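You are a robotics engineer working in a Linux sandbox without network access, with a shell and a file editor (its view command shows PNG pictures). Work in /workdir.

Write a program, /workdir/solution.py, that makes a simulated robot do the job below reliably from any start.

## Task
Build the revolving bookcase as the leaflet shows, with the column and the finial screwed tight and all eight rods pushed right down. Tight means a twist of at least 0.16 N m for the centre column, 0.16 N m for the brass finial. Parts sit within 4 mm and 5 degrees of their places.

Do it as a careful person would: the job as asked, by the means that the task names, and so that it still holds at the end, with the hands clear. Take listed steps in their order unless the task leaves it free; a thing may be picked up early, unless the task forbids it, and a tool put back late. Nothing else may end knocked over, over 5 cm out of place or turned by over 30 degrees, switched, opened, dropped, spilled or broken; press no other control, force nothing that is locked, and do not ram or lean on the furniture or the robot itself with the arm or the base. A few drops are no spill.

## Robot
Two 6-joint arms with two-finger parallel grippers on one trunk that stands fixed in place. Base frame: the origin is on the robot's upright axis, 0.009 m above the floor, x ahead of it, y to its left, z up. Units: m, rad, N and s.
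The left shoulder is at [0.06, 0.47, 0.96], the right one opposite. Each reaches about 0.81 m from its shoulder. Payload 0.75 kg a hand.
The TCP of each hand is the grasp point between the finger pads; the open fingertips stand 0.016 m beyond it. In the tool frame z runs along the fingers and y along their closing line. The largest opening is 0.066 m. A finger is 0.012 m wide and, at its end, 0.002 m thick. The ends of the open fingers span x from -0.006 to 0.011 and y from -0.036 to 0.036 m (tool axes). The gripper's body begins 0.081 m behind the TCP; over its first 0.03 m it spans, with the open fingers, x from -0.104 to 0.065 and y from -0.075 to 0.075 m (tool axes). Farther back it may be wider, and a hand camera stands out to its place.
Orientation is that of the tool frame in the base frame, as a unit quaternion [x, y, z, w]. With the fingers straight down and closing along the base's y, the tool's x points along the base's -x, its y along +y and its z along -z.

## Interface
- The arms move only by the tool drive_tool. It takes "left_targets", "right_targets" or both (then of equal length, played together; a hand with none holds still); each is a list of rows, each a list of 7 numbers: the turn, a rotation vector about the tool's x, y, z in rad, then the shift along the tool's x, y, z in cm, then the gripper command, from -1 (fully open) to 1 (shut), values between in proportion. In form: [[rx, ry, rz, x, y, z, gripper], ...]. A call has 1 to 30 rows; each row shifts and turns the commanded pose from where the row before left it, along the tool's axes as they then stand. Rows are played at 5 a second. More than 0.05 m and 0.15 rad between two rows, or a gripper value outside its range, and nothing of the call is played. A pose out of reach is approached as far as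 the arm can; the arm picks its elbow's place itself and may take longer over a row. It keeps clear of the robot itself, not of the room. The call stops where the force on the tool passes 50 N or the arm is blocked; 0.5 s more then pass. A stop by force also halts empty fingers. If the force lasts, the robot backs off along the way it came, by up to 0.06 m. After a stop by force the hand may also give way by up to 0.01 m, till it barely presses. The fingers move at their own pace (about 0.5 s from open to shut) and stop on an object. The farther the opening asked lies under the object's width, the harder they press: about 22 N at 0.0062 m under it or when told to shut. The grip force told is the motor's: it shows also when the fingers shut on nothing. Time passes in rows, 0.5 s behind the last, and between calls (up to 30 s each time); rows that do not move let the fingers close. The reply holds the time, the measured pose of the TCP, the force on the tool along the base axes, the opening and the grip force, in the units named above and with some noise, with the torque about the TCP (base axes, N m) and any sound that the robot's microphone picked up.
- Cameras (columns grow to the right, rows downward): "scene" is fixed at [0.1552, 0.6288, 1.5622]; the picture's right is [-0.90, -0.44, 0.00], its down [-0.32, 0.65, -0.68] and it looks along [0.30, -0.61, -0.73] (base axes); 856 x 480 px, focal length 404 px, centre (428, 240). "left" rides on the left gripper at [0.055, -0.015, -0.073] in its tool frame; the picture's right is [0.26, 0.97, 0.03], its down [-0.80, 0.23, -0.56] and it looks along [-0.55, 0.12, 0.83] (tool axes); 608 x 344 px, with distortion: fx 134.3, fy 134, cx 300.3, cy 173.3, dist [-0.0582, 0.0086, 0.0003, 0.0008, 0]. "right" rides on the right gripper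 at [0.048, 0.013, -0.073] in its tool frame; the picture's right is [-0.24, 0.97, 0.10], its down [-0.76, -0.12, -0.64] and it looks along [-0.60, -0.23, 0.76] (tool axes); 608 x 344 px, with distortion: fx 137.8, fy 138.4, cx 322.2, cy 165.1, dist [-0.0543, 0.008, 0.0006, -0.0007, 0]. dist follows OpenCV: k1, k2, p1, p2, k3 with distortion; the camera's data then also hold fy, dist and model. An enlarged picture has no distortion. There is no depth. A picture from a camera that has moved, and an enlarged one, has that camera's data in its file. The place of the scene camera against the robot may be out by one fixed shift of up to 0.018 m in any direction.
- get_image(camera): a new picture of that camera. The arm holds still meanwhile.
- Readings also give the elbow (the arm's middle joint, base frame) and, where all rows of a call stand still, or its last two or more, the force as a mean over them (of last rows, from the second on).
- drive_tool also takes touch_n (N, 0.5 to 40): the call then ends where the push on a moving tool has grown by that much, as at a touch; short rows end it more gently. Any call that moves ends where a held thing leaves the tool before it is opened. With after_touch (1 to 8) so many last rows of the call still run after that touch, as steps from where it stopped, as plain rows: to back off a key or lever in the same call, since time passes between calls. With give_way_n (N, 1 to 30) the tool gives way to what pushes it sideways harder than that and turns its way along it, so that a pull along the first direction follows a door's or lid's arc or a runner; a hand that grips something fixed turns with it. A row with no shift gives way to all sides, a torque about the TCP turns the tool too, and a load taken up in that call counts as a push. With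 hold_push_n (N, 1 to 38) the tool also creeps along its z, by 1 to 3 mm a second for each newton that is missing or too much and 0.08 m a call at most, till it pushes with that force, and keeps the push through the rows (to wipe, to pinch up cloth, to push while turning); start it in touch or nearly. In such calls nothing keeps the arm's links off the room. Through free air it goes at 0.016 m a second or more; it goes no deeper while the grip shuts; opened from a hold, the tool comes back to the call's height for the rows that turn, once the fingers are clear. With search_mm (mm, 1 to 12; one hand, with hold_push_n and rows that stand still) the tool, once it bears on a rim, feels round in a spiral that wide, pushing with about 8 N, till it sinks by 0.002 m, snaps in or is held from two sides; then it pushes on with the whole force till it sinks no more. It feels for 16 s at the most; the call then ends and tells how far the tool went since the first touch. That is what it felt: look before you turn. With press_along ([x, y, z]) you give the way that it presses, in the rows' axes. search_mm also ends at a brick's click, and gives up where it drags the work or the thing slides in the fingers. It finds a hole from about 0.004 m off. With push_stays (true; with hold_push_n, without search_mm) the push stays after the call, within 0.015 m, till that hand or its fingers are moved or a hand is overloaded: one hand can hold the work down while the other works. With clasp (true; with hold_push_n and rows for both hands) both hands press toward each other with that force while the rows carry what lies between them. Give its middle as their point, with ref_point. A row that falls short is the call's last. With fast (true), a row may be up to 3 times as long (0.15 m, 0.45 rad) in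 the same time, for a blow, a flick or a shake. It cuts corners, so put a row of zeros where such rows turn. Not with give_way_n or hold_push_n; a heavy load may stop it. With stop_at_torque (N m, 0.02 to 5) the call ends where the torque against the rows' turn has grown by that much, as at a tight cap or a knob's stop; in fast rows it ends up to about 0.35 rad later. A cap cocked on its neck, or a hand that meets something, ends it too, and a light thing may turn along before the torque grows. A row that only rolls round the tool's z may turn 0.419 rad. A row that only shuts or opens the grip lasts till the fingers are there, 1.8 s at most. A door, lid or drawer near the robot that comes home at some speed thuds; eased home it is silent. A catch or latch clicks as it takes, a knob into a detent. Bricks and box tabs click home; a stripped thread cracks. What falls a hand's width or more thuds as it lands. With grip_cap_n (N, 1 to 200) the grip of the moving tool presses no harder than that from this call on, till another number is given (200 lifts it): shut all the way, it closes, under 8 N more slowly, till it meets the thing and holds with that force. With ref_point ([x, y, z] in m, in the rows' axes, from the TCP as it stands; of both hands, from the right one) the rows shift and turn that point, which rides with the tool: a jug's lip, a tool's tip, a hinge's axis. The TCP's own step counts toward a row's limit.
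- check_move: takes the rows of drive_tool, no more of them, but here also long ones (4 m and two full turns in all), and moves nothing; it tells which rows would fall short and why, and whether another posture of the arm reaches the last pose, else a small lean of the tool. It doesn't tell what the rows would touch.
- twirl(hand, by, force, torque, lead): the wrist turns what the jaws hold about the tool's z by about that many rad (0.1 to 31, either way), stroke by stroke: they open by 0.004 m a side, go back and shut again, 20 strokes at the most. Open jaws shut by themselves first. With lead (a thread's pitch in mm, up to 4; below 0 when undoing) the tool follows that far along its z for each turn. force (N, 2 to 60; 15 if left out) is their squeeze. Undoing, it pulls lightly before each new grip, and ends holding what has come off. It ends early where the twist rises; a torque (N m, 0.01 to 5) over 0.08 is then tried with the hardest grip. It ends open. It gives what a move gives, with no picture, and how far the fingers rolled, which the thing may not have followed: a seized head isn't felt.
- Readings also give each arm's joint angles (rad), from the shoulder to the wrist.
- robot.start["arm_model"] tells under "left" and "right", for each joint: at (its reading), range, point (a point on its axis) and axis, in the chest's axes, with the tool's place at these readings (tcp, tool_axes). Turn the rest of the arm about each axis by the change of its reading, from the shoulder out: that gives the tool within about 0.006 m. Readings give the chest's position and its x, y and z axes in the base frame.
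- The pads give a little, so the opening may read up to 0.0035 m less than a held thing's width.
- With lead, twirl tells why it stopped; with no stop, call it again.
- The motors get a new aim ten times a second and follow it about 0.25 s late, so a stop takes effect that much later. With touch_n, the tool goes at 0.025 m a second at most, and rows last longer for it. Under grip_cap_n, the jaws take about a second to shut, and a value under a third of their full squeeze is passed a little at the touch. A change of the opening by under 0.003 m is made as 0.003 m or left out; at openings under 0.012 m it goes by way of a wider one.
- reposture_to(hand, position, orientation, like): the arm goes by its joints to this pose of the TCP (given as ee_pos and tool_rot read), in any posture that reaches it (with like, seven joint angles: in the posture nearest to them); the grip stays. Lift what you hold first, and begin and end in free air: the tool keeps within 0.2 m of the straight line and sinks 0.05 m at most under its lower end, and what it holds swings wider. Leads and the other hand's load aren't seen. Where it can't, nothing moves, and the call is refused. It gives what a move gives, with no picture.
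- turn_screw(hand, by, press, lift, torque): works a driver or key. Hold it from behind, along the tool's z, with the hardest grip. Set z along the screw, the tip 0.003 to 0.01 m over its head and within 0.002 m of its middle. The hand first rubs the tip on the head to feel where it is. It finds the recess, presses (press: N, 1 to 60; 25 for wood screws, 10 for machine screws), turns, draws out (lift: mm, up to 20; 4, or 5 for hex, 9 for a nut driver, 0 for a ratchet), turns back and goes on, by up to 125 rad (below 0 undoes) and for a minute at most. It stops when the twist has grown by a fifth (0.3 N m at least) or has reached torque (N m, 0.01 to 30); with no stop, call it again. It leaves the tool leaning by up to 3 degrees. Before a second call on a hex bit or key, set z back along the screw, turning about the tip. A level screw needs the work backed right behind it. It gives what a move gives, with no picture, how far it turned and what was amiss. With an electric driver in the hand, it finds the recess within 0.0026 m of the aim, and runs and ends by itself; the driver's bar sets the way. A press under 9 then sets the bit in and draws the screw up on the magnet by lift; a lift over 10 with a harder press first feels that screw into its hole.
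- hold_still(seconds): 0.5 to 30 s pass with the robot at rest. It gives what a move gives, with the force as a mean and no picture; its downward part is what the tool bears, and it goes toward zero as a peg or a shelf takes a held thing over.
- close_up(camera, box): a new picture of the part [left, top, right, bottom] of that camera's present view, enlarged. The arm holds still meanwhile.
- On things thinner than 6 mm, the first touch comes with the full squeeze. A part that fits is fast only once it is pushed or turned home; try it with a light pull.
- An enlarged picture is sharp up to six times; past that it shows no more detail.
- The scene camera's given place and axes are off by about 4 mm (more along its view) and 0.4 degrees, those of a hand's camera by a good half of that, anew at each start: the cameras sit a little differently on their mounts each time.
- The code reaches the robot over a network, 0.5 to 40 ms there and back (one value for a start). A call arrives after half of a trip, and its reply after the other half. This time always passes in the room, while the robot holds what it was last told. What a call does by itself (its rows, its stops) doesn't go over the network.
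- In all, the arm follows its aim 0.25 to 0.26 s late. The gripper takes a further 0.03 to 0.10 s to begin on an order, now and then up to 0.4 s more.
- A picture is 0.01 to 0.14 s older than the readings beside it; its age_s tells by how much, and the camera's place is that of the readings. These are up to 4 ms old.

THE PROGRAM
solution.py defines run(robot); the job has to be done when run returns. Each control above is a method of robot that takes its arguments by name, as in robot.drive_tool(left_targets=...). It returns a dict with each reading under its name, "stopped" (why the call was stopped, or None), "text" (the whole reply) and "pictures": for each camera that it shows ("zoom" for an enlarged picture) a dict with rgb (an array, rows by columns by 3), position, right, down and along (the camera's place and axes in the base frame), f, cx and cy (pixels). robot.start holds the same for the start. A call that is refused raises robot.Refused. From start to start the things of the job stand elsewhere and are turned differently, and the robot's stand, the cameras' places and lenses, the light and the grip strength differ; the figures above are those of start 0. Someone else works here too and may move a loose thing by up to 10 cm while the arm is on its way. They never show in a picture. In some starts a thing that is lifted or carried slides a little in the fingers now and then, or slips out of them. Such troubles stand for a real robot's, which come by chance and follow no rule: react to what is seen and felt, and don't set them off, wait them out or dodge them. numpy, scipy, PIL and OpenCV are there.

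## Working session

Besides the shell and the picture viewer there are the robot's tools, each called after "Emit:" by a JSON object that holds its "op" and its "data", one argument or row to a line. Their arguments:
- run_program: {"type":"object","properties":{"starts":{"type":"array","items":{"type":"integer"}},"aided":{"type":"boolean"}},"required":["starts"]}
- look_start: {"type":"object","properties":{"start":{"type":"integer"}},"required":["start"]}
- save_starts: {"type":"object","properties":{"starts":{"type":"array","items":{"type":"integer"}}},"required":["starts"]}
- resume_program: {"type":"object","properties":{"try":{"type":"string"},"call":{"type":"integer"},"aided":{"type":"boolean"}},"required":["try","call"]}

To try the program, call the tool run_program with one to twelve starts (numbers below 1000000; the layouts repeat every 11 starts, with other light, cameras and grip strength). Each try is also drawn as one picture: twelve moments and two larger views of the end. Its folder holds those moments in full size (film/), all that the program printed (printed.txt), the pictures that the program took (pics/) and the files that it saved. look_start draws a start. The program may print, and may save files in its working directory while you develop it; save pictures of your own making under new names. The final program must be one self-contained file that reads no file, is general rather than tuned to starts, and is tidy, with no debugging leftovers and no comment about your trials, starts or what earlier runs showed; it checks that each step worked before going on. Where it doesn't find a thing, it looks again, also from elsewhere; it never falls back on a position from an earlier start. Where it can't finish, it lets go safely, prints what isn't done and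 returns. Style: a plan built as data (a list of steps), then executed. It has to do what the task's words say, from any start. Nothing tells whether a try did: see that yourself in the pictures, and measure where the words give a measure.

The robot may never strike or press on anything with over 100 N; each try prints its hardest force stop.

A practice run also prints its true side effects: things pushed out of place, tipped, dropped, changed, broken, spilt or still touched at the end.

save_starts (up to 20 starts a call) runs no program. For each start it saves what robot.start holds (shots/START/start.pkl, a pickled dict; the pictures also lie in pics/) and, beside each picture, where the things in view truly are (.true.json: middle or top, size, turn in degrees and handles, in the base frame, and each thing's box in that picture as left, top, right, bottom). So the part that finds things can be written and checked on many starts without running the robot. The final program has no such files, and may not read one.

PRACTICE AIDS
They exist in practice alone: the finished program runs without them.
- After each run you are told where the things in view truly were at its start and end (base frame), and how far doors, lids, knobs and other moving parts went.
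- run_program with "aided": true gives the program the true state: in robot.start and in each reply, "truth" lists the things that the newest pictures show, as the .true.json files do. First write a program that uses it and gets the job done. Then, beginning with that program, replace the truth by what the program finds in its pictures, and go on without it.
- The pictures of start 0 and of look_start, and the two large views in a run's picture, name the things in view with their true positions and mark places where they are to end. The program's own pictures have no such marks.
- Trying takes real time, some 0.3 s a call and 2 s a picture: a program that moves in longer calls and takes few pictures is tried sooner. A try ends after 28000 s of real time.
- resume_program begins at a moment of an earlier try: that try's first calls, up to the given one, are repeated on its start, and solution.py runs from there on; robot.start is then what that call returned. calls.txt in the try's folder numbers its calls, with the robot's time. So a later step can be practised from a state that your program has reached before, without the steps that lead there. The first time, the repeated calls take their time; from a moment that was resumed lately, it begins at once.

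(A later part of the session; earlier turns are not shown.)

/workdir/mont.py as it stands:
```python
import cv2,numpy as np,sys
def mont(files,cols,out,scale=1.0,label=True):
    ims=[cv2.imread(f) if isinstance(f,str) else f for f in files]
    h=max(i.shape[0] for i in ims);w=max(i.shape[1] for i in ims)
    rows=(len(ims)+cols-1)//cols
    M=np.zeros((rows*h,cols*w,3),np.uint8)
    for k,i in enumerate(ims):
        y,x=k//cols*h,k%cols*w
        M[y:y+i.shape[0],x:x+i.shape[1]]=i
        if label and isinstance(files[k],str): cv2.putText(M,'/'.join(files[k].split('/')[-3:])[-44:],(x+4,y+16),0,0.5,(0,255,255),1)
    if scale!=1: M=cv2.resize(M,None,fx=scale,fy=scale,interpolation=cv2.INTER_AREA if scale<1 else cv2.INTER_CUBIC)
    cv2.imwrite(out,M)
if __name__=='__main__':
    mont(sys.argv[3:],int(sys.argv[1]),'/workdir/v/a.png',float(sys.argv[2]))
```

```bash
cd /workdir && cat src/d_kin.py src/e_arm.py src/f_scene.py
```

```text
# ---------------------------------------------------------------- arm kinematics

UPPER_ARM, FOREARM, HAND_LENGTH, ELBOW_BEND = 0.30585, 0.3, 0.1998, 0.196
POINTING_DOWN = np.diag([-1.0, 1.0, -1.0])
TOOL_AT_ZERO = turn(-EY * np.pi / 2) @ POINTING_DOWN
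JOINT_RANGE = np.array([[-2.4, -1.2, 0.42, -2.6, 0.3, -2.9], [2.4, 1.17, 2.6, 2.6, 2.14, 2.9]])


def rotations(axis, angles):
    """Rotation matrices about the x, y or z axis (0, 1, 2) for an array of angles."""
    out = np.zeros(np.shape(angles) + (3, 3))
    i, j = (axis + 1) % 3, (axis + 2) % 3
    out[..., axis, axis] = 1
    out[..., i, i] = out[..., j, j] = np.cos(angles)
    out[..., j, i] = np.sin(angles)
    out[..., i, j] = -np.sin(angles)
    return out


def attitude(towards, lean=0.0, roll=0.0):
    """Tool axes with the fingers pointing down, leaned towards a bearing and then rolled."""
    return rotations(2, towards) @ rotations(1, -np.asarray(lean)) @ POINTING_DOWN @ rotations(2, roll)


class Linkage(Node):
    """An arm's geometry. Its corrections are six joint offsets and a shift and turn of its base."""

    def __init__(self, shoulder):
        super().__init__(np.eye(4))
        self.base, self.zero, self.joints = pose(shoulder), np.zeros(6), np.zeros(6)

    def chain(self, joints):
        """Elbows, joint axes and tool poses for an array of joint readings."""
        q = np.moveaxis(joints + self.zero, -1, 0)
        waist = self.base[:3, :3] @ rotations(2, q[0])
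        fore = waist @ rotations(1, q[1] + q[2] - np.pi / 2)
        hand = fore @ rotations(0, q[3]) @ rotations(1, q[4])
        elbow = self.base[:3, 3] + UPPER_ARM * (waist @ rotations(1, q[1] + ELBOW_BEND))[..., 2]
        tool = np.zeros(q.shape[1:] + (4, 4))
        tool[..., :3, :3] = hand @ rotations(0, q[5]) @ TOOL_AT_ZERO
        tool[..., :3, 3] = elbow + FOREARM * fore[..., 0] + HAND_LENGTH * hand[..., 0]
        tool[..., 3, 3] = 1
        return elbow, np.stack([waist[..., 2], waist[..., 1], waist[..., 1], fore[..., 0], hand[..., 1], hand[..., 0]], -2), tool

    def forward(self, joints):
        return self.chain(joints)[2]

    def solve(self, tool):
        """Joint readings for an array of tool poses; not a number where out of reach."""
        tool = inverse(self.base) @ tool
        x, y, z = np.moveaxis(tool[..., :3, 3] - HAND_LENGTH * tool[..., :3, 2], -1, 0)
        square = x * x + y * y + z * z
        with np.errstate(invalid="ignore"):
            lift = np.arccos((UPPER_ARM ** 2 + square - FOREARM ** 2) / (2 * UPPER_ARM * np.sqrt(square)))
            elbow = np.pi + ELBOW_BEND - np.arccos((UPPER_ARM ** 2 + FOREARM ** 2 - square) / (2 * UPPER_ARM * FOREARM))
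        waist, shoulder = np.arctan2(y, x), np.arctan2(np.hypot(x, y), z) - lift - ELBOW_BEND
        fore = rotations(2, waist) @ rotations(1, shoulder + elbow - np.pi / 2)
        m = np.swapaxes(fore, -1, -2) @ tool[..., :3, :3] @ TOOL_AT_ZERO.T
        return np.stack([waist, shoulder, elbow, np.arctan2(m[..., 1, 0], -m[..., 2, 0]),
                         np.arccos(np.clip(m[..., 0, 0], -1, 1)), np.arctan2(m[..., 0, 1], m[..., 0, 2])], -1) - self.zero

    def jacobian(self, joints, point):
        elbow, axes, tool = self.chain(joints)
        pivots = np.array([self.base[:3, 3]] * 2 + [elbow] + [apply(tool, -HAND_LENGTH * EZ)] * 3)
        return np.vstack([np.cross(axes, point - pivots).T, axes.T])

    def read(self, joints):
        self.joints, self.offset = joints, self.forward(joints)

    def motions(self, point):
        return np.hstack([self.jacobian(self.joints, point), twists(self.base, point)])

    def correct(self, step):
        self.zero = self.zero + step[:6]
        self.base = self.base @ pose(step[6:9], turn(step[9:]))
        self.read(self.joints)


# ---------------------------------------------------------------- cameras and arms

PLAY = np.array([3.5, 18, 8, 2, 5, 3]) * 1e-3
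STIFFNESS = np.array([60.0, 60, 60, 15, 25, 15])
WIDEST = 66 * MM
TREMOR = spread(0.2, 0.05)
FINGER_BALLS = MM * np.array([(3, 2, 11, 5.5), (2, 6, 0, 8), (1, 10, -14, 12), (-8, 13, -31, 12), (8, 13, -31, 12),
                              (-15, 16, -50, 13), (16, 16, -50, 13), (0, 16, -66, 16)])
HAND_BALLS = MM * np.array([(0, y, -91, 22) for y in (-57, -28, 0, 28, 57)]
                           + [(-88, 0, -117, 32), (-40, 0, -112, 28), (0, 0, -125, 33), (0, 0, -165, 42), (0, 0, -200, 40)])


class Setback(Exception):
    """Something went wrong that another try may mend."""


def picture_frame(picture):
    return pose(picture["position"], squared_up([picture["right"], picture["down"], picture["along"]]))


class Camera(Node):
    def __init__(self, name, picture, offset, parent=None):
        super().__init__(offset, parent)
        self.name, self.gains = name, colour_cast(picture["rgb"])
        self.f, self.centre = float(picture["f"]), np.array([picture["cx"], picture["cy"]], float)
        self.size, self.barrel = np.array(picture["rgb"].shape[1::-1]), picture.get("dist", (0, 0))[:2]

    def pixels(self, points):
        local = apply(inverse(self.frame), points)
        flat = local[:, :2] / np.maximum(local[:, 2:], np.linalg.norm(local[:, :2], axis=1, keepdims=True) / 3)
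        square = (flat ** 2).sum(1, keepdims=True)
        return self.centre + self.f * flat * (1 + self.barrel[0] * square + self.barrel[1] * square ** 2)

    def box(self, points, margin):
        """The part of the picture that holds the points with a margin in metres, or None."""
        padded = (np.asarray(points)[:, None] + margin * np.r_[np.eye(3), -np.eye(3)]).reshape(-1, 3)
        pixels = self.pixels(padded).clip(np.maximum(self.centre - 1.3 * self.f, 0), np.minimum(self.centre + 1.3 * self.f, self.size))
        if np.ptp(pixels, axis=0).min() < 2:
            return None
        half = np.maximum(np.ptp(pixels, axis=0), self.size / 6) / 2
        middle = np.clip((pixels.min(0) + pixels.max(0)) / 2, half, self.size - half)
        return [int(round(v)) for v in (*(middle - half), *(middle + half))]


class Arm:
    """Drives one arm. Its joints are soft and trail their aim, so every aim leads by the play and the sag."""

    def __init__(self, robot, name, belief):
        self.robot, self.name, self.belief = robot, name, belief
        self.side = 1 if name == "left" else -1
        self.shoulder = np.array([0.06, 0.47 * self.side, 0.96])
        self.nominal = Linkage(self.shoulder)
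        self.linkage = belief.add(Linkage(self.shoulder), np.r_[0.015, 0.012, 0.012, 0.04, 0.035, 0.05, spread(5, [0.3, 0.3, 0])])
        self.tool = belief.add(Node(np.eye(4), self.linkage), TREMOR)
        picture = robot.start["pictures"][name]
        read = pose(robot.start[name + "_ee_pos"], Rotation.from_quat(robot.start[name + "_tool_rot"]).as_matrix())
        self.mount = inverse(read) @ picture_frame(picture)
        self.camera = belief.add(Camera(name, picture, self.mount, self.tool), spread(2.5, 0.3))
        self.gaze = self.mount[:3, :3] @ unit([0, -min(0.55, 95 / self.camera.f), 1])
        self.read(robot.start)
        self.aim, self.opening, self.load, self.bearing_down = self.joints, WIDEST, None, 0.0

    @property
    def joints(self):
        return self.linkage.joints

    def read(self, reply):
        axes = Rotation.from_quat(reply[self.name + "_tool_rot"]).as_matrix()
        self.read_pose(pose(reply[self.name + "_ee_pos"], axes))
        self.width = float(reply[self.name + "_gripper_width"])
        self.force = np.array(reply.get(self.name + "_mean force", reply[self.name + "_ft_force"]), float)
        self.tool.offset = np.eye(4)
        self.belief.reset(self.tool, TREMOR)

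    def read_pose(self, frame):
        joints = self.nominal.solve(frame)
        if np.isfinite(joints).all():
            self.linkage.read(joints)

    def balls(self, joints, opening):
        """Middles and radii of spheres that cover the arm, fingers first, for rows of joints."""
        elbow, _, tool = self.linkage.chain(joints)
        one = FINGER_BALLS + [0, opening / 2, 0, 0]
        hand = np.vstack([one, one * [1, -1, 1, 1], HAND_BALLS, np.r_[self.mount[:3, 3] - 6 * MM * EZ, 15 * MM]])
        middles = np.einsum("nij,mj->nmi", tool[:, :3, :3], hand[:, :3]) + tool[:, None, :3, 3]
        wrist, share = tool[:, :3, 3] - HAND_LENGTH * tool[:, :3, 2], np.arange(6)[:, None] / 6
        links = [elbow[:, None] + share * (end - elbow)[:, None] for end in (wrist, self.shoulder)]
        return np.concatenate([middles] + links, 1), np.r_[hand[:, 3], np.full(12, 0.042)]

    def bodies(self):
        """The arm as shapes that hide things from a camera; the hand comes first."""
        tool, elbow = self.tool.frame, self.linkage.chain(self.joints)[0]
        wrist = apply(tool, -HAND_LENGTH * EZ)
        return [Body("finger", tool @ pose(EY * self.width / 2)), Body("thumb", tool @ pose(-EY * self.width / 2)), Body("palm", tool),
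                Body("link", pose(wrist, swing(EZ, unit(elbow - wrist)))), Body("link", pose(self.shoulder - 0.3 * EZ)),
                Body("link", pose(self.shoulder, swing(EZ, unit(elbow - self.shoulder))))]

    def strain(self, joints):
        """How far the aim has to lie beyond the joints for the tool to bear down, or to bear its load."""
        return -self.linkage.jacobian(joints, self.linkage.forward(joints)[:3, 3])[2] * self.bearing_down / STIFFNESS

    def follow(self, path, free=True, rest=1):
        """Passes through rows of joints. In free air, where the joints come to rest tells where the aim really lies."""
        lead = np.clip((self.aim - self.strain(self.joints) - self.joints) / PLAY, -1, 1)
        start, before, aims = self.joints, self.joints, []
        for joints in path:
            moving = np.abs(joints - before) > 0.7e-3
            lead, before = np.where(moving, np.sign(joints - before), lead), np.where(moving, joints, before)
            aims.append(joints + lead * PLAY + self.strain(joints))
        self.send(aims + aims[-1:] * rest)
        if free:
            middle = self.joints + self.strain(self.joints)
            slack = np.where((self.joints - start) * lead > 1.5e-3, lead, np.clip((self.aim - middle) / PLAY, -1, 1))
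            self.aim = self.aim + 0.75 * (middle + slack * PLAY - self.aim)

    def send(self, aims):
        rows, frame = [], self.nominal.forward(self.aim)
        for aim in aims:
            self.aim = np.clip(aim, JOINT_RANGE[0] - [0.1, 0.1, 0.14, 0.1, 0.1, 0.06], JOINT_RANGE[1] + 0.04)
            step = gap(self.nominal.forward(self.aim), frame)
            count = 1 + int(max(norm(step[:3]) / 0.048, norm(step[3:]) / 0.145))
            for _ in range(count):
                shift, spin = (step / count).reshape(2, 3) @ frame[:3, :3]
                rows.append([float(v) for v in (*spin, *(100 * shift), np.clip(1 - 2 * self.opening / WIDEST, -1, 1))])
                frame = nudged(frame, step / count)
        for first in range(0, len(rows), 30):
            reply = self.robot.drive_tool(**{self.name + "_targets": rows[first:first + 30]})
            self.read(reply)
            if reply["stopped"]:
                self.aim = self.joints
                raise Setback(reply["stopped"])

    def glide(self, goal, pace=8 * MM, free=True, rest=1):
        """Moves the tool along a straight line."""
        start = self.tool.frame
        step = gap(goal, start)
        count = 1 + int(max(norm(step[:3]), 0.15 * norm(step[3:])) / pace)
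        path = self.linkage.solve(np.array([nudged(start, step * k / count) for k in range(1, count + 1)]))
        if not np.isfinite(path).all():
            raise Setback("a pose is out of reach")
        self.follow(path, free, rest)

    def miss(self, goal, point=None):
        """How far a point that rides with the tool is from where the goal would have it."""
        point = self.tool.place if point is None else point
        return apply(goal @ inverse(self.tool.frame), point) - point

    def settle(self, goal, tolerance=1 * MM, point=None):
        """Glides to a pose in free air and corrects until the point is there; its height matters less."""
        held = None if point is None else apply(inverse(self.tool.frame), point)
        for attempt in range(12):
            self.glide(goal)
            miss = self.miss(goal, None if held is None else apply(self.tool.frame, held))
            if norm(miss * [1, 1, 0.4]) < tolerance * (1 + 0.1 * attempt):
                return
            if attempt > 2 and norm(miss) > 6 * MM:
                raise Setback("the arm is held back")

    def jaws(self, opening):
        self.opening = opening
        self.send([self.aim] * 4)


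# ---------------------------------------------------------------- what is where

TRUSTED = 0.55
WORK_AREA = np.array([[0.19, -0.66], [0.71, 0.58]])
SLID = spread([12, 12, 0.3], [0, 0, 6])


def rest_poses(kind):
    """The ways a kind of part may rest on the table, with its middle over the origin."""
    def around(frame, span, step):
        return [upright((0, 0, 0), angle * DEG) @ frame for angle in range(0, span, step)]

    if kind in ("shelf", "top"):
        return around(np.eye(4), 90, 10)
    if kind in ("full rack", "full stand", "rack", "stand"):
        return around(np.eye(4), 180, 10)
    if kind == "column":
        return [np.eye(4)] + around(pose([-70 * MM, 0, 17.8 * MM], turn(EY * np.pi / 2)), 360, 12)
    return [np.eye(4)]


class Scene:
    """The estimate of the arms, the cameras and the parts, and the ways of looking at them."""

    def __init__(self, robot):
        self.robot, self.belief, self.parts = robot, Belief(), []
        self.arms = [Arm(robot, name, self.belief) for name in ("left", "right")]
        picture = robot.start["pictures"]["scene"]
        self.camera = self.belief.add(Camera("scene", picture, picture_frame(picture)), spread(10, 0.4))
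        self.table = self.belief.add(Node(pose([0, 0, 0.738])), spread([0, 0, 8], 0))
        self.plinth = Body("plinth", np.eye(4))

    @property
    def height(self):
        return self.table.place[2]

    def add(self, kind, parent, frame, deviations):
        part = Body(kind, frame, self.belief.size)
        self.belief.put(part, parent, frame, deviations, pose(frame[:3, 3]))
        self.parts.append(part)
        return part

    def screens(self, camera, *without):
        """All that may stand between a camera and a part."""
        robot = [body for arm in self.arms for body in arm.bodies()[:3 if camera is arm.camera else None]]
        return [part for part in self.parts if part not in without] + robot + [self.plinth]

    def view(self, camera, points, margin=10 * MM):
        """A close-up of some points, or None if they are out of the camera's sight."""
        box = camera.box(points, margin)
        if box is None:
            return None
        picture = self.robot.close_up(camera=camera.name, box=box)["pictures"]["zoom"]
        for arm in self.arms:
            if camera is arm.camera:
                arm.read_pose(picture_frame(picture) @ inverse(arm.mount))
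        return View(picture, camera)

    def fit(self, view, part):
        return Fit(view, part, self.screens(view.camera, part), self.belief.sighting(part, view.camera)[1])

    def observe(self, view, part, leeway=None):
        """Updates a part from a view, and returns the share of its edges that were found; None if it is hidden.

        The leeway (node, deviations, frame) tells what may have moved if the part is not where it was."""
        fit = view and self.fit(view, part)
        if not fit or fit.count < 14:
            return None
        if leeway and (fit.support < 0.75 or fit.surprise > 5):
            before = self.belief.covariance.copy()
            self.belief.loosen(*leeway)
            wider = self.fit(view, part)
            if wider.count >= 14 and wider.support > max(fit.support + (0.12 if fit.surprise < 5 else -0.02), TRUSTED):
                fit = wider
            else:
                self.belief.covariance = before
        if fit.support < TRUSTED or fit.surprise > 6:
            return min(fit.support, TRUSTED - 0.01)
        self.belief.absorb(fit)
        return fit.support

    def look(self, camera, part, leeway=None):
        doubt = self.belief.doubt(part, camera, part.place)[:3].max()
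        return self.observe(self.view(camera, part.corners(), 10 * MM + 2.5 * doubt), part, leeway)

    def tiles(self, camera, area=WORK_AREA):
        """Close-ups that cover an area, each with the middles of the cells that it shows."""
        counts = np.ceil(np.ptp(area, axis=0) / 0.262).astype(int)
        xs, ys = (low + (np.arange(count) + 0.5) * (high - low) / count for low, high, count in zip(*area, counts))
        rows = [np.array([[x, y, self.height] for x in xs]) for y in ys]
        corners = np.array([[x, y, z] for x in (-0.15, 0.15) for y in (-0.22, 0.22) for z in (0, 0.12)])
        views = [(self.view(camera, (cells[:, None] + corners).reshape(-1, 3)), cells) for cells in rows]
        return [(view, cells) for view, cells in views if view]

    def search(self, kind, tiles):
        """The best fit of a kind of part that rests anywhere in the tiles, borne out by a close-up; else None."""
        step = np.clip(0.07 * Body(kind, np.eye(4)).ball()[1], 3 * MM, 6 * MM if "stand" in kind else 10 * MM)
        hits = [(*sweep(view, Body(kind, shifted(frame, cell), self.belief.size), self.parts, 0.135, step), view)
                for view, cells in tiles for cell in cells for frame in rest_poses(kind)]
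        growth = 0.008 + np.sqrt(self.belief.covariance[0, 0])

        def refit(view, frame, reach):
            part = Body(kind, frame, self.belief.size)
            root = np.diag(np.r_[np.zeros(6), growth])
            root[:6, :6] = twists(pose(part.ball()[0]), part.place) * spread([reach / MM, reach / MM, 0.5], [0, 0, 5])
            return Fit(view, part, self.screens(view.camera), root @ root.T)

        rough = [(score, refit(view, frame, step)) for score, frame, view in sorted(hits, key=lambda hit: -hit[0])[:10]]
        rough = [fit for score, fit in sorted(rough, key=lambda pair: -pair[0] - pair[1].support) if fit.count >= 20]
        close = []
        for fit in rough[:5]:
            if fit.support > max(0.4, rough[0].support - 0.2) and all(norm(fit.found.place - c.body.place) > 0.012 for c in close):
                view = self.view(fit.view.camera, fit.found.corners(), 15 * MM)
                close += [refit(view, fit.found.frame, 3 * MM)] if view else []
        return max((fit for fit in close if fit.support > TRUSTED and fit.count >= 30), key=lambda fit: fit.support, default=None)

    def bare_table(self):
        """The points of a centimetre grid where the picture shows the plain table top, or a part that lies on it."""
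        grid = np.stack(np.meshgrid(np.arange(0.18, 0.7, 0.01), np.arange(-0.8, 0.8, 0.01), [self.height]), -1)[:, :, 0]
        points, eye = grid.reshape(-1, 3), self.camera.place
        view = self.view(self.camera, points[::7])
        tone = np.array(tones(view.sample(view.project(grid)))).reshape(3, -1).T
        hull = ConvexHull(np.concatenate([part.corners()[:, :2] for part in self.parts])).equations
        amid = (points[:, :2] @ hull[:, :2].T + hull[:, 2]).max(1) < -0.025
        hidden = np.isfinite(cast_rays(eye, unit(points - eye), self.screens(self.camera))[0])
        plain = (np.abs(tone - np.median(tone[amid & ~hidden], 0)) < [0.6, 0.1, 0.12]).all(1) & view.shows(view.project(points))
        covered = cv2.dilate(hidden.reshape(grid.shape[:2]).astype(np.uint8), np.ones((3, 3))).ravel() > 0
        bare = np.where(hidden, amid, plain | covered & amid).reshape(grid.shape[:2]).astype(np.uint8)
        room = cv2.distanceTransform(np.pad(cv2.medianBlur(bare, 3), 1), cv2.DIST_L2, 5)[1:-1, 1:-1]
        return points[room.ravel() >= 3]
```

```bash
cd /workdir && cat src/g_plan.py dev.py t7.py
```

```text
# ---------------------------------------------------------------- getting around things

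def awkwardness(joints):
    """A cost for rows of joints: infinite out of range, high near the limits."""
    room = np.nan_to_num(np.minimum(joints - JOINT_RANGE[0], JOINT_RANGE[1] - joints), nan=-1)
    joints = np.nan_to_num(joints)
    cost = (ramp(room, np.array([0.3, 0.15, 0.45, 0.6, 0.4, 0.15]) + [0, 0, 0, 0, -0.2, 0.3], 0) ** 2).sum(-1)
    return np.where((room < 0).any(-1), np.inf, cost + 0.15 * joints[..., 3] ** 2 + 0.04 * joints[..., 5] ** 2)


def skin_of(part, frame):
    """Points all over a part that stands at a frame."""
    return apply(frame, np.concatenate([shape.skin() for shape in part.shapes]) * part.size * MM)


class Pilot:
    """Finds free poses and paths for the arms."""

    def __init__(self, scene):
        self.scene, self.random = scene, np.random.default_rng(1)

    def gaps(self, points, radii, bodies):
        """The least gap, up to 0.1 m, between each row of spheres and the bodies."""
        out = np.full(points.shape[:2], 0.1)
        radii = np.broadcast_to(radii, out.shape)
        for body in bodies:
            middle, radius = body.ball()
            near = ((points - middle) ** 2).sum(-1) < (radius + radii + 0.06) ** 2
            if near.any():
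                out[near] = np.minimum(out[near], body.distance(points[near]) - radii[near])
        return out.min(1)

    def clearance(self, arm, joints, opening, target=None, cargo=None):
        """The least gap to anything for each row of joints. The fingers may touch the target; cargo rides in tool axes."""
        scene, fingers = self.scene, 2 * len(FINGER_BALLS)
        points, radii = arm.balls(joints, opening)
        out = self.gaps(points[:, fingers:], radii[fingers:], [target]) if target and cargo is None else 0.1
        if cargo is not None:
            tool = arm.linkage.forward(joints)
            points = np.concatenate([points, np.einsum("nij,mj->nmi", tool[:, :3, :3], cargo) + tool[:, None, :3, 3]], 1)
            radii = np.r_[radii, np.zeros(len(cargo))]
        others = [part for part in scene.parts if part is not target] + [scene.plinth]
        others += [body for other in scene.arms if other is not arm for body in other.bodies()[2:]]
        for other in scene.arms:
            if other is not arm:
                tips = apply(other.tool.frame, -0.03 * EZ)
                out = np.minimum(out, (np.linalg.norm(points - tips, axis=-1) - radii).min(1) - 0.065)
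        return np.minimum(np.minimum(out, self.gaps(points, radii, others)), (points[..., 2] - radii).min(1) - scene.height + 8 * MM)

    def path(self, arm, goal, detours):
        """Joints along a path round the shoulder. Each detour is a share of the way, a height, a pull inward and a lean."""
        start, last = arm.tool.frame, arm.linkage.solve(goal)
        first, final = ((bearing(f[:3, 3] - arm.shoulder), norm((f[:3, 3] - arm.shoulder)[:2]), f[2, 3]) for f in (start, goal))
        rough = (last - arm.joints) @ [1, 0, 0, 0, 0, -1]
        twist = rough + wrap(twist_of(goal[:3, :3] @ start[:3, :3].T) - rough)
        tipping = turn_of(turn(-twist * EZ) @ goal[:3, :3] @ start[:3, :3].T)
        knots = np.array([(first[0] + share * (final[0] - first[0]), first[1] + share * (final[1] - first[1]) - pull, height, share, lean)
                          for share, height, pull, lean in [(0, first[2], 0, 0), *detours, (1, final[2], 0, 0)]])
        weights = [max(first[1], final[1]), 1, 1, 0.25 * np.hypot(twist, norm(tipping)), 0.25]
        rows = np.concatenate([np.linspace(a, b, 2 * int(np.ceil(norm((b - a) * weights) / 0.03)) + 1)[1:]
                               for a, b in zip(knots, knots[1:])] + [knots[-1:]])
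        angle, radius, height, share, lean = rows.T
        outward = rotations(2, angle)
        axes = outward @ rotations(1, -lean) @ rotations(2, share * twist - angle) @ Rotation.from_rotvec(np.outer(share, tipping)).as_matrix()
        return arm.linkage.solve(pose(level(arm.shoulder) + radius[:, None] * outward[..., 0] + np.outer(height, EZ), axes @ start[:3, :3]))

    def travel(self, arm, goal, margin=25 * MM):
        """Takes the tool, and what it holds, to a pose by a free path."""
        cargo = skin_of(arm.load, arm.load.offset) if arm.load else None
        opening = max(arm.width, arm.opening)
        ends = np.array([arm.joints, arm.linkage.solve(goal)])
        if not np.isfinite(ends).all():
            raise Setback("a pose is out of reach")
        tight = self.clearance(arm, ends, opening, arm.load, cargo)
        low, high = np.minimum(JOINT_RANGE[0], ends.min(0) - 0.01), np.maximum(JOINT_RANGE[1], ends.max(0) + 0.01)
        heights = arm.tool.place[2], goal[2, 3]
        best, least = None, np.inf
        for detours in self.detours(heights, 0 if arm.load and arm.load.kind in ("shelf", "top") else 0.6):
            path = self.path(arm, goal, detours)
            if ((path > low) & (path < high)).all() and np.abs(np.diff(np.r_[ends[:1], path], axis=0)).max() < 0.25:
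                hand = arm.balls(np.r_[ends, path], opening)[0]
                away = np.linalg.norm(hand[2:, None] - hand[:2], axis=-1).mean(-1)
                wanted = np.minimum((tight - 2 * MM + 0.2 * away).min(1), margin)
                short = (wanted - self.clearance(arm, path, opening, arm.load, cargo)).max()
                if short < least:
                    best, least = path, short
                if short <= 0:
                    break
        if least > 0.6 * margin:
            raise Setback("no free path")
        arm.follow(best[::-2][::-1])

    def detours(self, heights, most_lean):
        yield []
        for rise in np.arange(0, 0.21, 0.04):
            for pull in (0, 0.06):
                yield [(share, max(heights) + rise, pull, 0) for share in (0, 1)]
        for _ in range(300):
            shares = np.sort(np.clip(self.random.uniform([-0.2, 0, 0.7], [0.3, 1, 1.2]), 0, 1))
            rise, pull, lean = self.random.random((3, 1)) * self.random.uniform(0.2, 1, (3, 3)) * [[0.35], [0.3], [most_lean]]
            yield list(zip(shares, np.interp(shares, (0, 1), heights) + rise, pull - 0.04, lean))

    def park(self, arm):
        """Draws the arm in over the robot's platform, where it hides least from the scene camera."""
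        scene = self.scene
        spots = np.array([[x, y, scene.height] for x in (0.24, 0.34, 0.5) for y in np.arange(-0.55, 0.5, 0.05)])
        angles = -arm.side * np.array([85, 100, 115, 130]) * DEG
        goals = pose(arm.shoulder + 0.24 * rotations(2, angles)[..., 0] + 0.06 * EZ, attitude(angles))
        self.travel(arm, goals[np.argmin(self.hiding(arm, arm.linkage.solve(goals), spots) + 0.03 * np.abs(angles))])

    def hiding(self, arm, joints, spots):
        """The share of the spots that each row of joints hides from the scene camera."""
        points, radii = arm.balls(joints, WIDEST)
        eye = self.scene.camera.place
        along = (points - eye) @ unit(spots - eye).T
        return (((points - eye) ** 2).sum(-1)[..., None] - along ** 2 < (radii[:, None] + 0.01) ** 2).any(1).mean(1)

    def gaze_poses(self, arm, point, distances, leans, rolls=(-0.6, 0.6)):
        """Random tool poses from which the hand's camera sees a point past the fingers, and their joints."""
        towards = bearing(point - arm.shoulder) + self.random.uniform(-1.1, 1.1, 1500)
        distance, lean, roll = (self.random.uniform(*span, 1500) for span in (distances, leans, rolls))
        axes = attitude(towards, lean, roll)
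        goals = pose(point - distance[:, None] * (axes @ arm.gaze) - axes @ arm.mount[:3, 3], axes)
        joints = arm.linkage.solve(goals)
        usable = np.isfinite(awkwardness(joints)) & (np.linalg.norm(goals[:, :2, 3] - arm.shoulder[:2], axis=1) > 0.2)
        return goals[usable], joints[usable]

    def face(self, arm, points, goals, joints, cost, without=(), margin=35 * MM):
        """Goes to the cheapest of the poses that is free and shows the points."""
        order = np.argsort(cost + awkwardness(joints))[:150]
        order = order[self.clearance(arm, joints[order], WIDEST) > margin] if len(order) else order
        screens = [part for part in self.scene.parts if part not in without]
        screens += [self.scene.plinth] + [body for other in self.scene.arms if other is not arm for body in other.bodies()]

        def blindness(index):
            eye = apply(goals[index], arm.mount[:3, 3])
            return np.mean(cast_rays(eye, unit(points - eye), screens)[0] < np.linalg.norm(points - eye, axis=1) - 5 * MM)

        for index in sorted(order[:30], key=lambda index: cost[index] + 3 * blindness(index))[:3]:
            try:
                arm.opening = WIDEST
                return self.travel(arm, goals[index], max(25 * MM, 0.7 * margin))
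            except Setback as setback:
                if "path" not in str(setback):
                    raise
        raise Setback("no place to look from")

    def inspect(self, arm, part, distances=(0.18, 0.3), leans=(0.1, 0.9), rolls=(-0.6, 0.6), margin=35 * MM):
        goals, joints = self.gaze_poses(arm, part.ball()[0], distances, leans, rolls)
        self.face(arm, part.corners()[::3], goals, joints, self.random.random(len(goals)), [part], margin)

    def watch(self, arm, points, without=()):
        """Stands back on the arm's own side, with the points in sight of both its camera and the scene camera."""
        middle = points.mean(0)
        goals, joints = self.gaze_poses(arm, middle, (0.38, 0.56), (0.8, 1.45))
        aside = arm.side * (goals[:, 1, 3] - middle[1])
        around = np.concatenate([points + 0.06 * heading(angle) for angle in (0, 2, 4)])
        cost = 2 * self.hiding(arm, joints, around) + 4 * ramp(aside, 0.3, 0.2) + 2 * np.linalg.norm(goals[:, :3, 3] - middle, axis=1)
        self.face(arm, points, goals, joints, cost, without)
import glob,sys,pickle,time,json
exec(''.join(open(f).read() for f in sorted(glob.glob('/workdir/src/*.py'))),globals())
np.set_printoptions(precision=3,suppress=True,linewidth=200)
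from mont import mont
def picframe(p):
    U,_,V=np.linalg.svd(np.array([p['right'],p['down'],p['along']]).T)
    return pose(p['position'],U@V)
def draw(view,bodies,others=(),k=1,spacing=4):
    im=cv2.resize(np.clip(view.rgb,0,255).astype(np.uint8)[:,:,::-1],None,fx=k,fy=k,interpolation=cv2.INTER_CUBIC).copy()
    for b in bodies:
        e=Edges(view,b,[o for o in list(bodies)+list(others) if o is not b],spacing)
        for p,kd in zip(e.pixels,e.kind):
            cv2.circle(im,tuple(np.round(((p+0.5)*k-0.5)*16).astype(int)),14,[(0,255,0),(255,255,0),(255,0,255)][int(kd)],-1,cv2.LINE_AA,4)
    return im
from dev import *
from t4 import Rig
REST={'foot':[np.eye(4)],'ring':[np.eye(4)],'finial':[np.eye(4)],
 'shelf':[upright((0,0,0),a*DEG) for a in range(0,90,10)],'top':[upright((0,0,0),a*DEG) for a in range(0,90,10)],
 'full rack':[upright((0,0,0),a*DEG) for a in range(0,180,10)],'full stand':[upright((0,0,0),a*DEG) for a in range(0,180,10)],
 'column':[np.eye(4)]+[upright((0,0,0),a*DEG)@pose([-0.07,0,0.0178],turn(EY*np.pi/2)) for a in range(0,360,12)]}
STEP=dict(foot=6,ring=3,finial=3,shelf=10,top=10,column=6,**{'full rack':10,'full stand':6})
NAME={'bookcase foot':'foot','bearing ring':'ring','grooved shelf':'shelf','top board':'top'}
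ims=[]
def show(res):
    res=sorted(res,key=lambda k:-k[0]-k[1]);b=res[0];o=[k for k in res if norm(k[2].found.place-b[2].found.place)>0.02]
    return '%.2f/%.2f'%b[:2]+(' (%.2f/%.2f)'%o[0][:2] if o else '')
for s in [int(a) for a in sys.argv[1:]]:
    st,out,tr=pickle.load(open(f'runs/010_start{s}/out.pkl','rb'));r=Rig(s)
    V=[r.view('scene',o['pic']) for o in out[:4]];found=[];print('\n==',s,end=' ')
    for kind in ('shelf','top','full rack','full stand','foot','column','ring','finial'):
        t=time.time();c=[]
        for v,yc in zip(V[1:],(-0.42,-0.03,0.35)):
            for x in (0.32,0.58):
              for y in (yc-0.1,yc+0.1):
                for F in REST[kind]:
                    c.append((*sweep(v,Body(kind,shifted(F,[x,y,r.table.place[2]]),r.B.size),found,0.13,STEP[kind]*MM),v))
        c.sort(key=lambda k:-k[0]);t1=time.time();res=[]
        for sc,F,v in c[:6]:
            b=Body(kind,F,r.B.size);f=Fit(v,b,found,np.diag(np.r_[spread([STEP[kind],STEP[kind],0.5],[0,0,5]),0.03 if not found else 0.015]**2));res.append((f.support,sc,f))
        print(kind,show(res),end='; ')
        f=max(res,key=lambda k:k[0]+k[1])[2];b=r.body(kind,f.found.frame,spread([20,20,0],[0,0,5]));r.obs(f.view,b,found,0.3);found.append(b)
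    ims.append(draw(V[0],found))
mont(ims,3,'v/a.png',0.7)
```

View /workdir/start0/pics/000_scene.png

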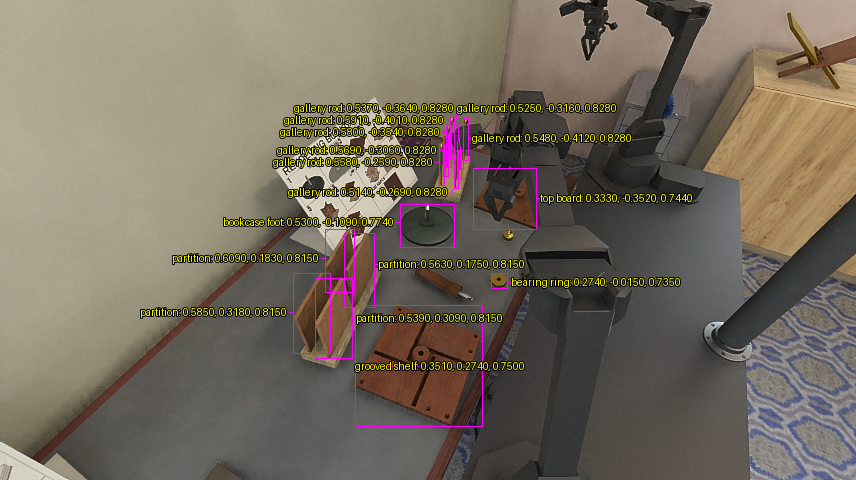

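```bash
cd /workdir && cat solution.py | head -120; cat exp/base1.py | head -80; ls runs shots/0 shots/0/pics start0/pics; cat runs/011_start*/printed.txt | tail -40
```

```text
import numpy as np, cv2, time, pickle
from scipy.spatial.transform import Rotation as Rot
np.set_printoptions(precision=4,suppress=True,linewidth=200)
def rv(v): return cv2.Rodrigues(np.asarray(v,float))[0]
def lg(R): return Rot.from_matrix(R).as_rotvec()
def Rx(a): return rv([a,0,0])
def Ry(a): return rv([0,a,0])
def Rz(a): return rv([0,0,a])
DOWN=np.diag([-1.,1,-1]); R0=Ry(-np.pi/2)@DOWN
UP,FORE,HAND,BEND=0.30585,0.3,0.1998,0.196
def att(heading,lean=0,roll=0): return Rz(heading)@Ry(-lean)@DOWN@Rz(roll)
class Arm:
    def __init__(s,robot,h):
        s.r=robot;s.h=h;s.sg=-1 if h=='left' else 1;s.S=np.array([0.06,-0.47*s.sg,0.96]);s.take(robot.start);s.cp=s.p.copy();s.cR=s.R.copy();s.g=-1
        p=robot.start['pictures'][h];s.cam=p;s.camp=s.R.T@(p['position']-s.p);s.camR=s.R.T@np.array([p['right'],p['down'],p['along']]).T
    def take(s,r):
        s.last=r;h=s.h
        s.p=np.array(r[h+'_ee_pos']);s.R=Rot.from_quat(r[h+'_tool_rot']).as_matrix();s.q=np.array(r[h+'_joint angles'])[[0,1,3,4,5,6]]*[s.sg,1,1,s.sg,1,s.sg];s.f=np.array(r[h+'_ft_force']);s.w=r[h+'_gripper_width'];s.tq=np.array(r[h+'_wrist_torque'])
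    def fk(s,q):
        A=Rz(q[0]);F=A@Ry(q[1]+q[2]-np.pi/2);R=F@Rx(q[3])@Ry(q[4])@Rx(q[5])@R0
        return s.S+A@Ry(q[1]+BEND)@[0,0,UP]+F[:,0]*FORE+R[:,2]*HAND,R
    def ik(s,p,R):
        w=p-R[:,2]*HAND-s.S;a=np.arctan2(w[1],w[0]);d=np.linalg.norm(w)
        if d>UP+FORE-0.004: return None
        q2=np.arctan2(np.hypot(w[0],w[1]),w[2])-np.arccos((UP**2+d*d-FORE**2)/(2*UP*d))-BEND
        q4=np.pi-np.arccos((UP**2+FORE**2-d*d)/(2*UP*FORE))+BEND
        M=(Rz(a)@Ry(q2+q4-np.pi/2)).T@R@R0.T
        return np.array([a,q2,q4,np.arctan2(M[1,0],-M[2,0]),np.arccos(np.clip(M[0,0],-1,1)),np.arctan2(M[0,1],M[0,2])])
    def play(s,poses,quiet=False,**k):
        rows=[]
        for p,R in poses:
            rows.append([float(x) for x in (*lg(s.cR.T@R),*(100*s.cR.T@(p-s.cp)),s.g)]);s.cp=np.array(p,float);s.cR=R
        for i in range(0,len(rows),30):
            r=s.r.drive_tool(**{s.h+'_targets':rows[i:i+30]},**k);s.take(r)
            if r['stopped']: break
        if not quiet or r['stopped']: print(s.h,'t',r['time'],'p',s.p,'err',np.round(1000*(s.p-s.cp),1),np.round(np.degrees(lg(s.R@s.cR.T)),1),'f',s.f,'tq',s.tq,'w',s.w,r[s.h+'_grasp_force'],r['stopped'] or '',extra(r))
        return r
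    def go(s,p,R=None,step=0.04,n=1,**k):
        R=s.cR if R is None else R;p=np.array(p,float)
        w=lg(s.cR.T@R);d=p-s.cp
        n=max(n,int(np.ceil(max(np.linalg.norm(d)/step,np.linalg.norm(w)/0.14))))
        return s.play([(s.cp+d*i/n,s.cR@rv(w*i/n)) for i in range(1,n+1)],**k)
    def rel(s,d,**k): return s.go(s.cp+d,**k)
    def grip(s,g,n=2,**k): s.g=g;return s.go(s.cp,n=n,**k)
    def goj(s,p,R,**k):
        a=s.ik(s.cp,s.cR);b=s.ik(np.array(p,float),R)
        for n in range(1,200):
            P=[s.fk(a+(b-a)*i/n) for i in range(n+1)]
            if all(np.linalg.norm(u[0]-v[0])<0.045 and np.linalg.norm(lg(u[1].T@v[1]))<0.145 for u,v in zip(P,P[1:])): break
        return s.play(P[1:],**k)
    def zoom(s,X,rad):
        c=s.camR.T@(s.R.T@(np.array(X)-s.p)-s.camp);p=s.cam
        x=c[:2]/c[2];r2=x@x;x=x*(1+p['dist'][0]*r2+p['dist'][1]*r2*r2)
        u,v=x*p['f']+[p['cx'],p['cy']];h=max(28,p['f']*rad/c[2])
        b=[max(0,u-h),max(0,v-h),min(608,u+h),min(344,v+h)]
        if b[2]-b[0]<10 or b[3]-b[1]<10: b=[0,0,608,344]
        return s.r.close_up(camera=s.h,box=[int(x) for x in b])['pictures']['zoom']
    def img(s): return s.r.get_image(camera=s.h)
def extra(r):
    std=('ee_pos','tool_rot','ft_force','mean force','wrist_torque','gripper_width','grasp_force','joint angles','_elbow','chest','joints allow','time:')
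    return [l for l in r['text'].split('\n') if not any(k in l for k in std)] or ''
def szoom(robot,X,rad):
    p=robot.start['pictures']['scene'];c=np.array([p['right'],p['down'],p['along']])@(np.array(X)-p['position'])
    u,v=c[:2]/c[2]*p['f']+[p['cx'],p['cy']];h=p['f']*rad/c[2]
    return robot.close_up(camera='scene',box=[int(x) for x in (max(0,u-h),max(0,v-h),min(856,u+h),min(480,v+h))])['pictures']['zoom']
def run(robot):
    A={h:Arm(robot,h) for h in ('left','right')};L=A['left'];R=A['right']
    out=[]
    L.goj([0.3,0.2,1.0],att(-1.57),quiet=True)
    R.goj([0.3,-0.15,1.06],att(1.57,1.3),quiet=True)
    for roll,g in ((0,-1),(0,1),(1.57,-1),(-1.57,1)):
        L.g=g;L.goj(L.cp,att(-1.57,0,roll),quiet=True);L.grip(g,5,quiet=True);R.take(L.last)
        out.append(dict(h='right',pic=R.zoom(L.p+[0,0,0.07],0.13),p=L.p,R=L.R,w=L.w))
    L.goj(L.S+[0,-0.26,0.1],att(-1.57),quiet=True)
    F=np.array([0.536,-0.03,0.785]);hd=np.arctan2(0.44,0.476)
    R.goj(F+[-0.05,-0.05,0.2],att(hd,0.75));R.go(F+[-0.03,-0.03,0.08]);R.go(F+[0,0,0.005],step=0.015);R.grip(1,5)
    R.rel([-0.075,-0.075,0],step=0.005);R.grip(-1,4);R.rel([-0.03,-0.03,0.15])
    pickle.dump(out,open('out.pkl','wb'))
import numpy as np, cv2, time, pickle
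from scipy.spatial.transform import Rotation as Rot
np.set_printoptions(precision=4,suppress=True,linewidth=200)
def rv(v): return cv2.Rodrigues(np.asarray(v,float))[0]
def lg(R): return Rot.from_matrix(R).as_rotvec()
def Rx(a): return rv([a,0,0])
def Ry(a): return rv([0,a,0])
def Rz(a): return rv([0,0,a])
DOWN=np.diag([-1.,1,-1]); R0=Ry(-np.pi/2)@DOWN
UP,FORE,HAND,BEND=0.30585,0.3,0.1998,0.196
def att(heading,lean=0,roll=0): return Rz(heading)@Ry(-lean)@DOWN@Rz(roll)
class Arm:
    def __init__(s,robot,h):
        s.r=robot;s.h=h;s.sg=-1 if h=='left' else 1;s.S=np.array([0.06,-0.47*s.sg,0.96]);s.take(robot.start);s.cp=s.p.copy();s.cR=s.R.copy();s.g=-1
        p=robot.start['pictures'][h];s.cam=p;s.camp=s.R.T@(p['position']-s.p);s.camR=s.R.T@np.array([p['right'],p['down'],p['along']]).T
    def take(s,r):
        s.last=r;h=s.h
        s.p=np.array(r[h+'_ee_pos']);s.R=Rot.from_quat(r[h+'_tool_rot']).as_matrix();s.q=np.array(r[h+'_joint angles'])[[0,1,3,4,5,6]]*[s.sg,1,1,s.sg,1,s.sg];s.f=np.array(r[h+'_ft_force']);s.w=r[h+'_gripper_width'];s.tq=np.array(r[h+'_wrist_torque'])
    def fk(s,q):
        A=Rz(q[0]);F=A@Ry(q[1]+q[2]-np.pi/2);R=F@Rx(q[3])@Ry(q[4])@Rx(q[5])@R0
        return s.S+A@Ry(q[1]+BEND)@[0,0,UP]+F[:,0]*FORE+R[:,2]*HAND,R
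    def ik(s,p,R):
        w=p-R[:,2]*HAND-s.S;a=np.arctan2(w[1],w[0]);d=np.linalg.norm(w)
        if d>UP+FORE-0.004: return None
        q2=np.arctan2(np.hypot(w[0],w[1]),w[2])-np.arccos((UP**2+d*d-FORE**2)/(2*UP*d))-BEND
        q4=np.pi-np.arccos((UP**2+FORE**2-d*d)/(2*UP*FORE))+BEND
        M=(Rz(a)@Ry(q2+q4-np.pi/2)).T@R@R0.T
        return np.array([a,q2,q4,np.arctan2(M[1,0],-M[2,0]),np.arccos(np.clip(M[0,0],-1,1)),np.arctan2(M[0,1],M[0,2])])
    def play(s,poses,quiet=False,**k):
        rows=[]
        for p,R in poses:
            rows.append([float(x) for x in (*lg(s.cR.T@R),*(100*s.cR.T@(p-s.cp)),s.g)]);s.cp=np.array(p,float);s.cR=R
        for i in range(0,len(rows),30):
            r=s.r.drive_tool(**{s.h+'_targets':rows[i:i+30]},**k);s.take(r)
            if r['stopped']: break
        if not quiet or r['stopped']: print(s.h,'t',r['time'],'p',s.p,'err',np.round(1000*(s.p-s.cp),1),np.round(np.degrees(lg(s.R@s.cR.T)),1),'f',s.f,'tq',s.tq,'w',s.w,r[s.h+'_grasp_force'],r['stopped'] or '',extra(r))
        return r
    def go(s,p,R=None,step=0.04,n=1,**k):
        R=s.cR if R is None else R;p=np.array(p,float)
        w=lg(s.cR.T@R);d=p-s.cp
        n=max(n,int(np.ceil(max(np.linalg.norm(d)/step,np.linalg.norm(w)/0.14))))
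        return s.play([(s.cp+d*i/n,s.cR@rv(w*i/n)) for i in range(1,n+1)],**k)
    def rel(s,d,**k): return s.go(s.cp+d,**k)
    def grip(s,g,n=2,**k): s.g=g;return s.go(s.cp,n=n,**k)
    def goj(s,p,R,**k):
        a=s.ik(s.cp,s.cR);b=s.ik(np.array(p,float),R)
        for n in range(1,200):
            P=[s.fk(a+(b-a)*i/n) for i in range(n+1)]
            if all(np.linalg.norm(u[0]-v[0])<0.045 and np.linalg.norm(lg(u[1].T@v[1]))<0.145 for u,v in zip(P,P[1:])): break
        return s.play(P[1:],**k)
    def zoom(s,X,rad):
        c=s.camR.T@(s.R.T@(np.array(X)-s.p)-s.camp);p=s.cam
        x=c[:2]/c[2];r2=x@x;x=x*(1+p['dist'][0]*r2+p['dist'][1]*r2*r2)
        u,v=x*p['f']+[p['cx'],p['cy']];h=max(28,p['f']*rad/c[2])
        b=[max(0,u-h),max(0,v-h),min(608,u+h),min(344,v+h)]
        if b[2]-b[0]<10 or b[3]-b[1]<10: b=[0,0,608,344]
        return s.r.close_up(camera=s.h,box=[int(x) for x in b])['pictures']['zoom']
    def img(s): return s.r.get_image(camera=s.h)
def extra(r):
    std=('ee_pos','tool_rot','ft_force','mean force','wrist_torque','gripper_width','grasp_force','joint angles','_elbow','chest','joints allow','time:')
    return [l for l in r['text'].split('\n') if not any(k in l for k in std)] or ''
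def szoom(robot,X,rad):
    p=robot.start['pictures']['scene'];c=np.array([p['right'],p['down'],p['along']])@(np.array(X)-p['position'])
    u,v=c[:2]/c[2]*p['f']+[p['cx'],p['cy']];h=p['f']*rad/c[2]
    return robot.close_up(camera='scene',box=[int(x) for x in (max(0,u-h),max(0,v-h),min(856,u+h),min(480,v+h))])['pictures']['zoom']
runs:
002_start8
003_start8
004_start8
005_start0
005_start8
005_start9
006_start8
007_start8
008_start8
009_start8
010_start0
010_start1
010_start10
010_start17
010_start2
010_start3
010_start4
010_start5
010_start6
010_start7
010_start8
010_start9
011_start8

shots/0:
pics
start.pkl

shots/0/pics:
000_left.json
000_left.png
000_left.true.json
000_right.json
000_right.png
000_right.true.json
000_scene.json
000_scene.png
000_scene.true.json

start0/pics:
000_left.json
000_left.png
000_right.json
000_right.png
000_scene.json
000_scene.png
right t 28.9 p [ 0.4838 -0.0849  0.9777] err [-2.2 -4.9 -7.3] [-1.7  0.7  0.1] f [-3.2 -2.8  0. ] tq [-0.06  0.06  0.01] w 0.0661 0.0  
right t 30.2 p [ 0.5045 -0.0673  0.856 ] err [-1.5 -7.3 -9. ] [-1.5  0.1 -0.2] f [-0.7 -1.2  0.5] tq [-0.04  0.05 -0.03] w 0.0661 0.1  
right t 32.0 p [ 0.5369 -0.0381  0.7858] err [ 0.9 -8.1 -4.2] [-1.4 -0.1 -0.1] f [-8.  -7.4  7.2] tq [0.03 0.38 0.29] w 0.0661 0.2  
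right t 33.7 p [ 0.5309 -0.0284  0.7863] err [-5.1  1.6 -3.7] [-1.6 -1.   1.6] f [-8.4 -3.7  7. ] tq [-0.13 -0.17  0.17] w 0.0278 26.0  
right t 36.0 p [ 0.5123 -0.0505  0.7817] err [51.3 54.5 -8.3] [-0.9 -0.3  0.4] f [ 0.1 -1.1  3. ] tq [-0.01 -0.04  0.01] w 0.0 20.5 stopped in row 7 (right hand): the held thing left the tool; the commanded pose is now the measured one ['stopped in row 7 (right hand): the held thing left the tool; the commanded pose is now the measured one']
right t 37.7 p [ 0.5134 -0.0519  0.7821] err [52.4 53.1 -7.9] [-0.8 -0.1  0.4] f [-0.8 -1.   0.3] tq [-0.01 -0.02  0.02] w 0.0661 0.1  
right t 39.0 p [ 0.4816 -0.0791  0.921 ] err [ 50.6  55.9 -19. ] [-1.3  0.1  1. ] f [ 2.6  2.  -0.6] tq [ 0.05 -0.05  0.02] w 0.0661 0.0  
```

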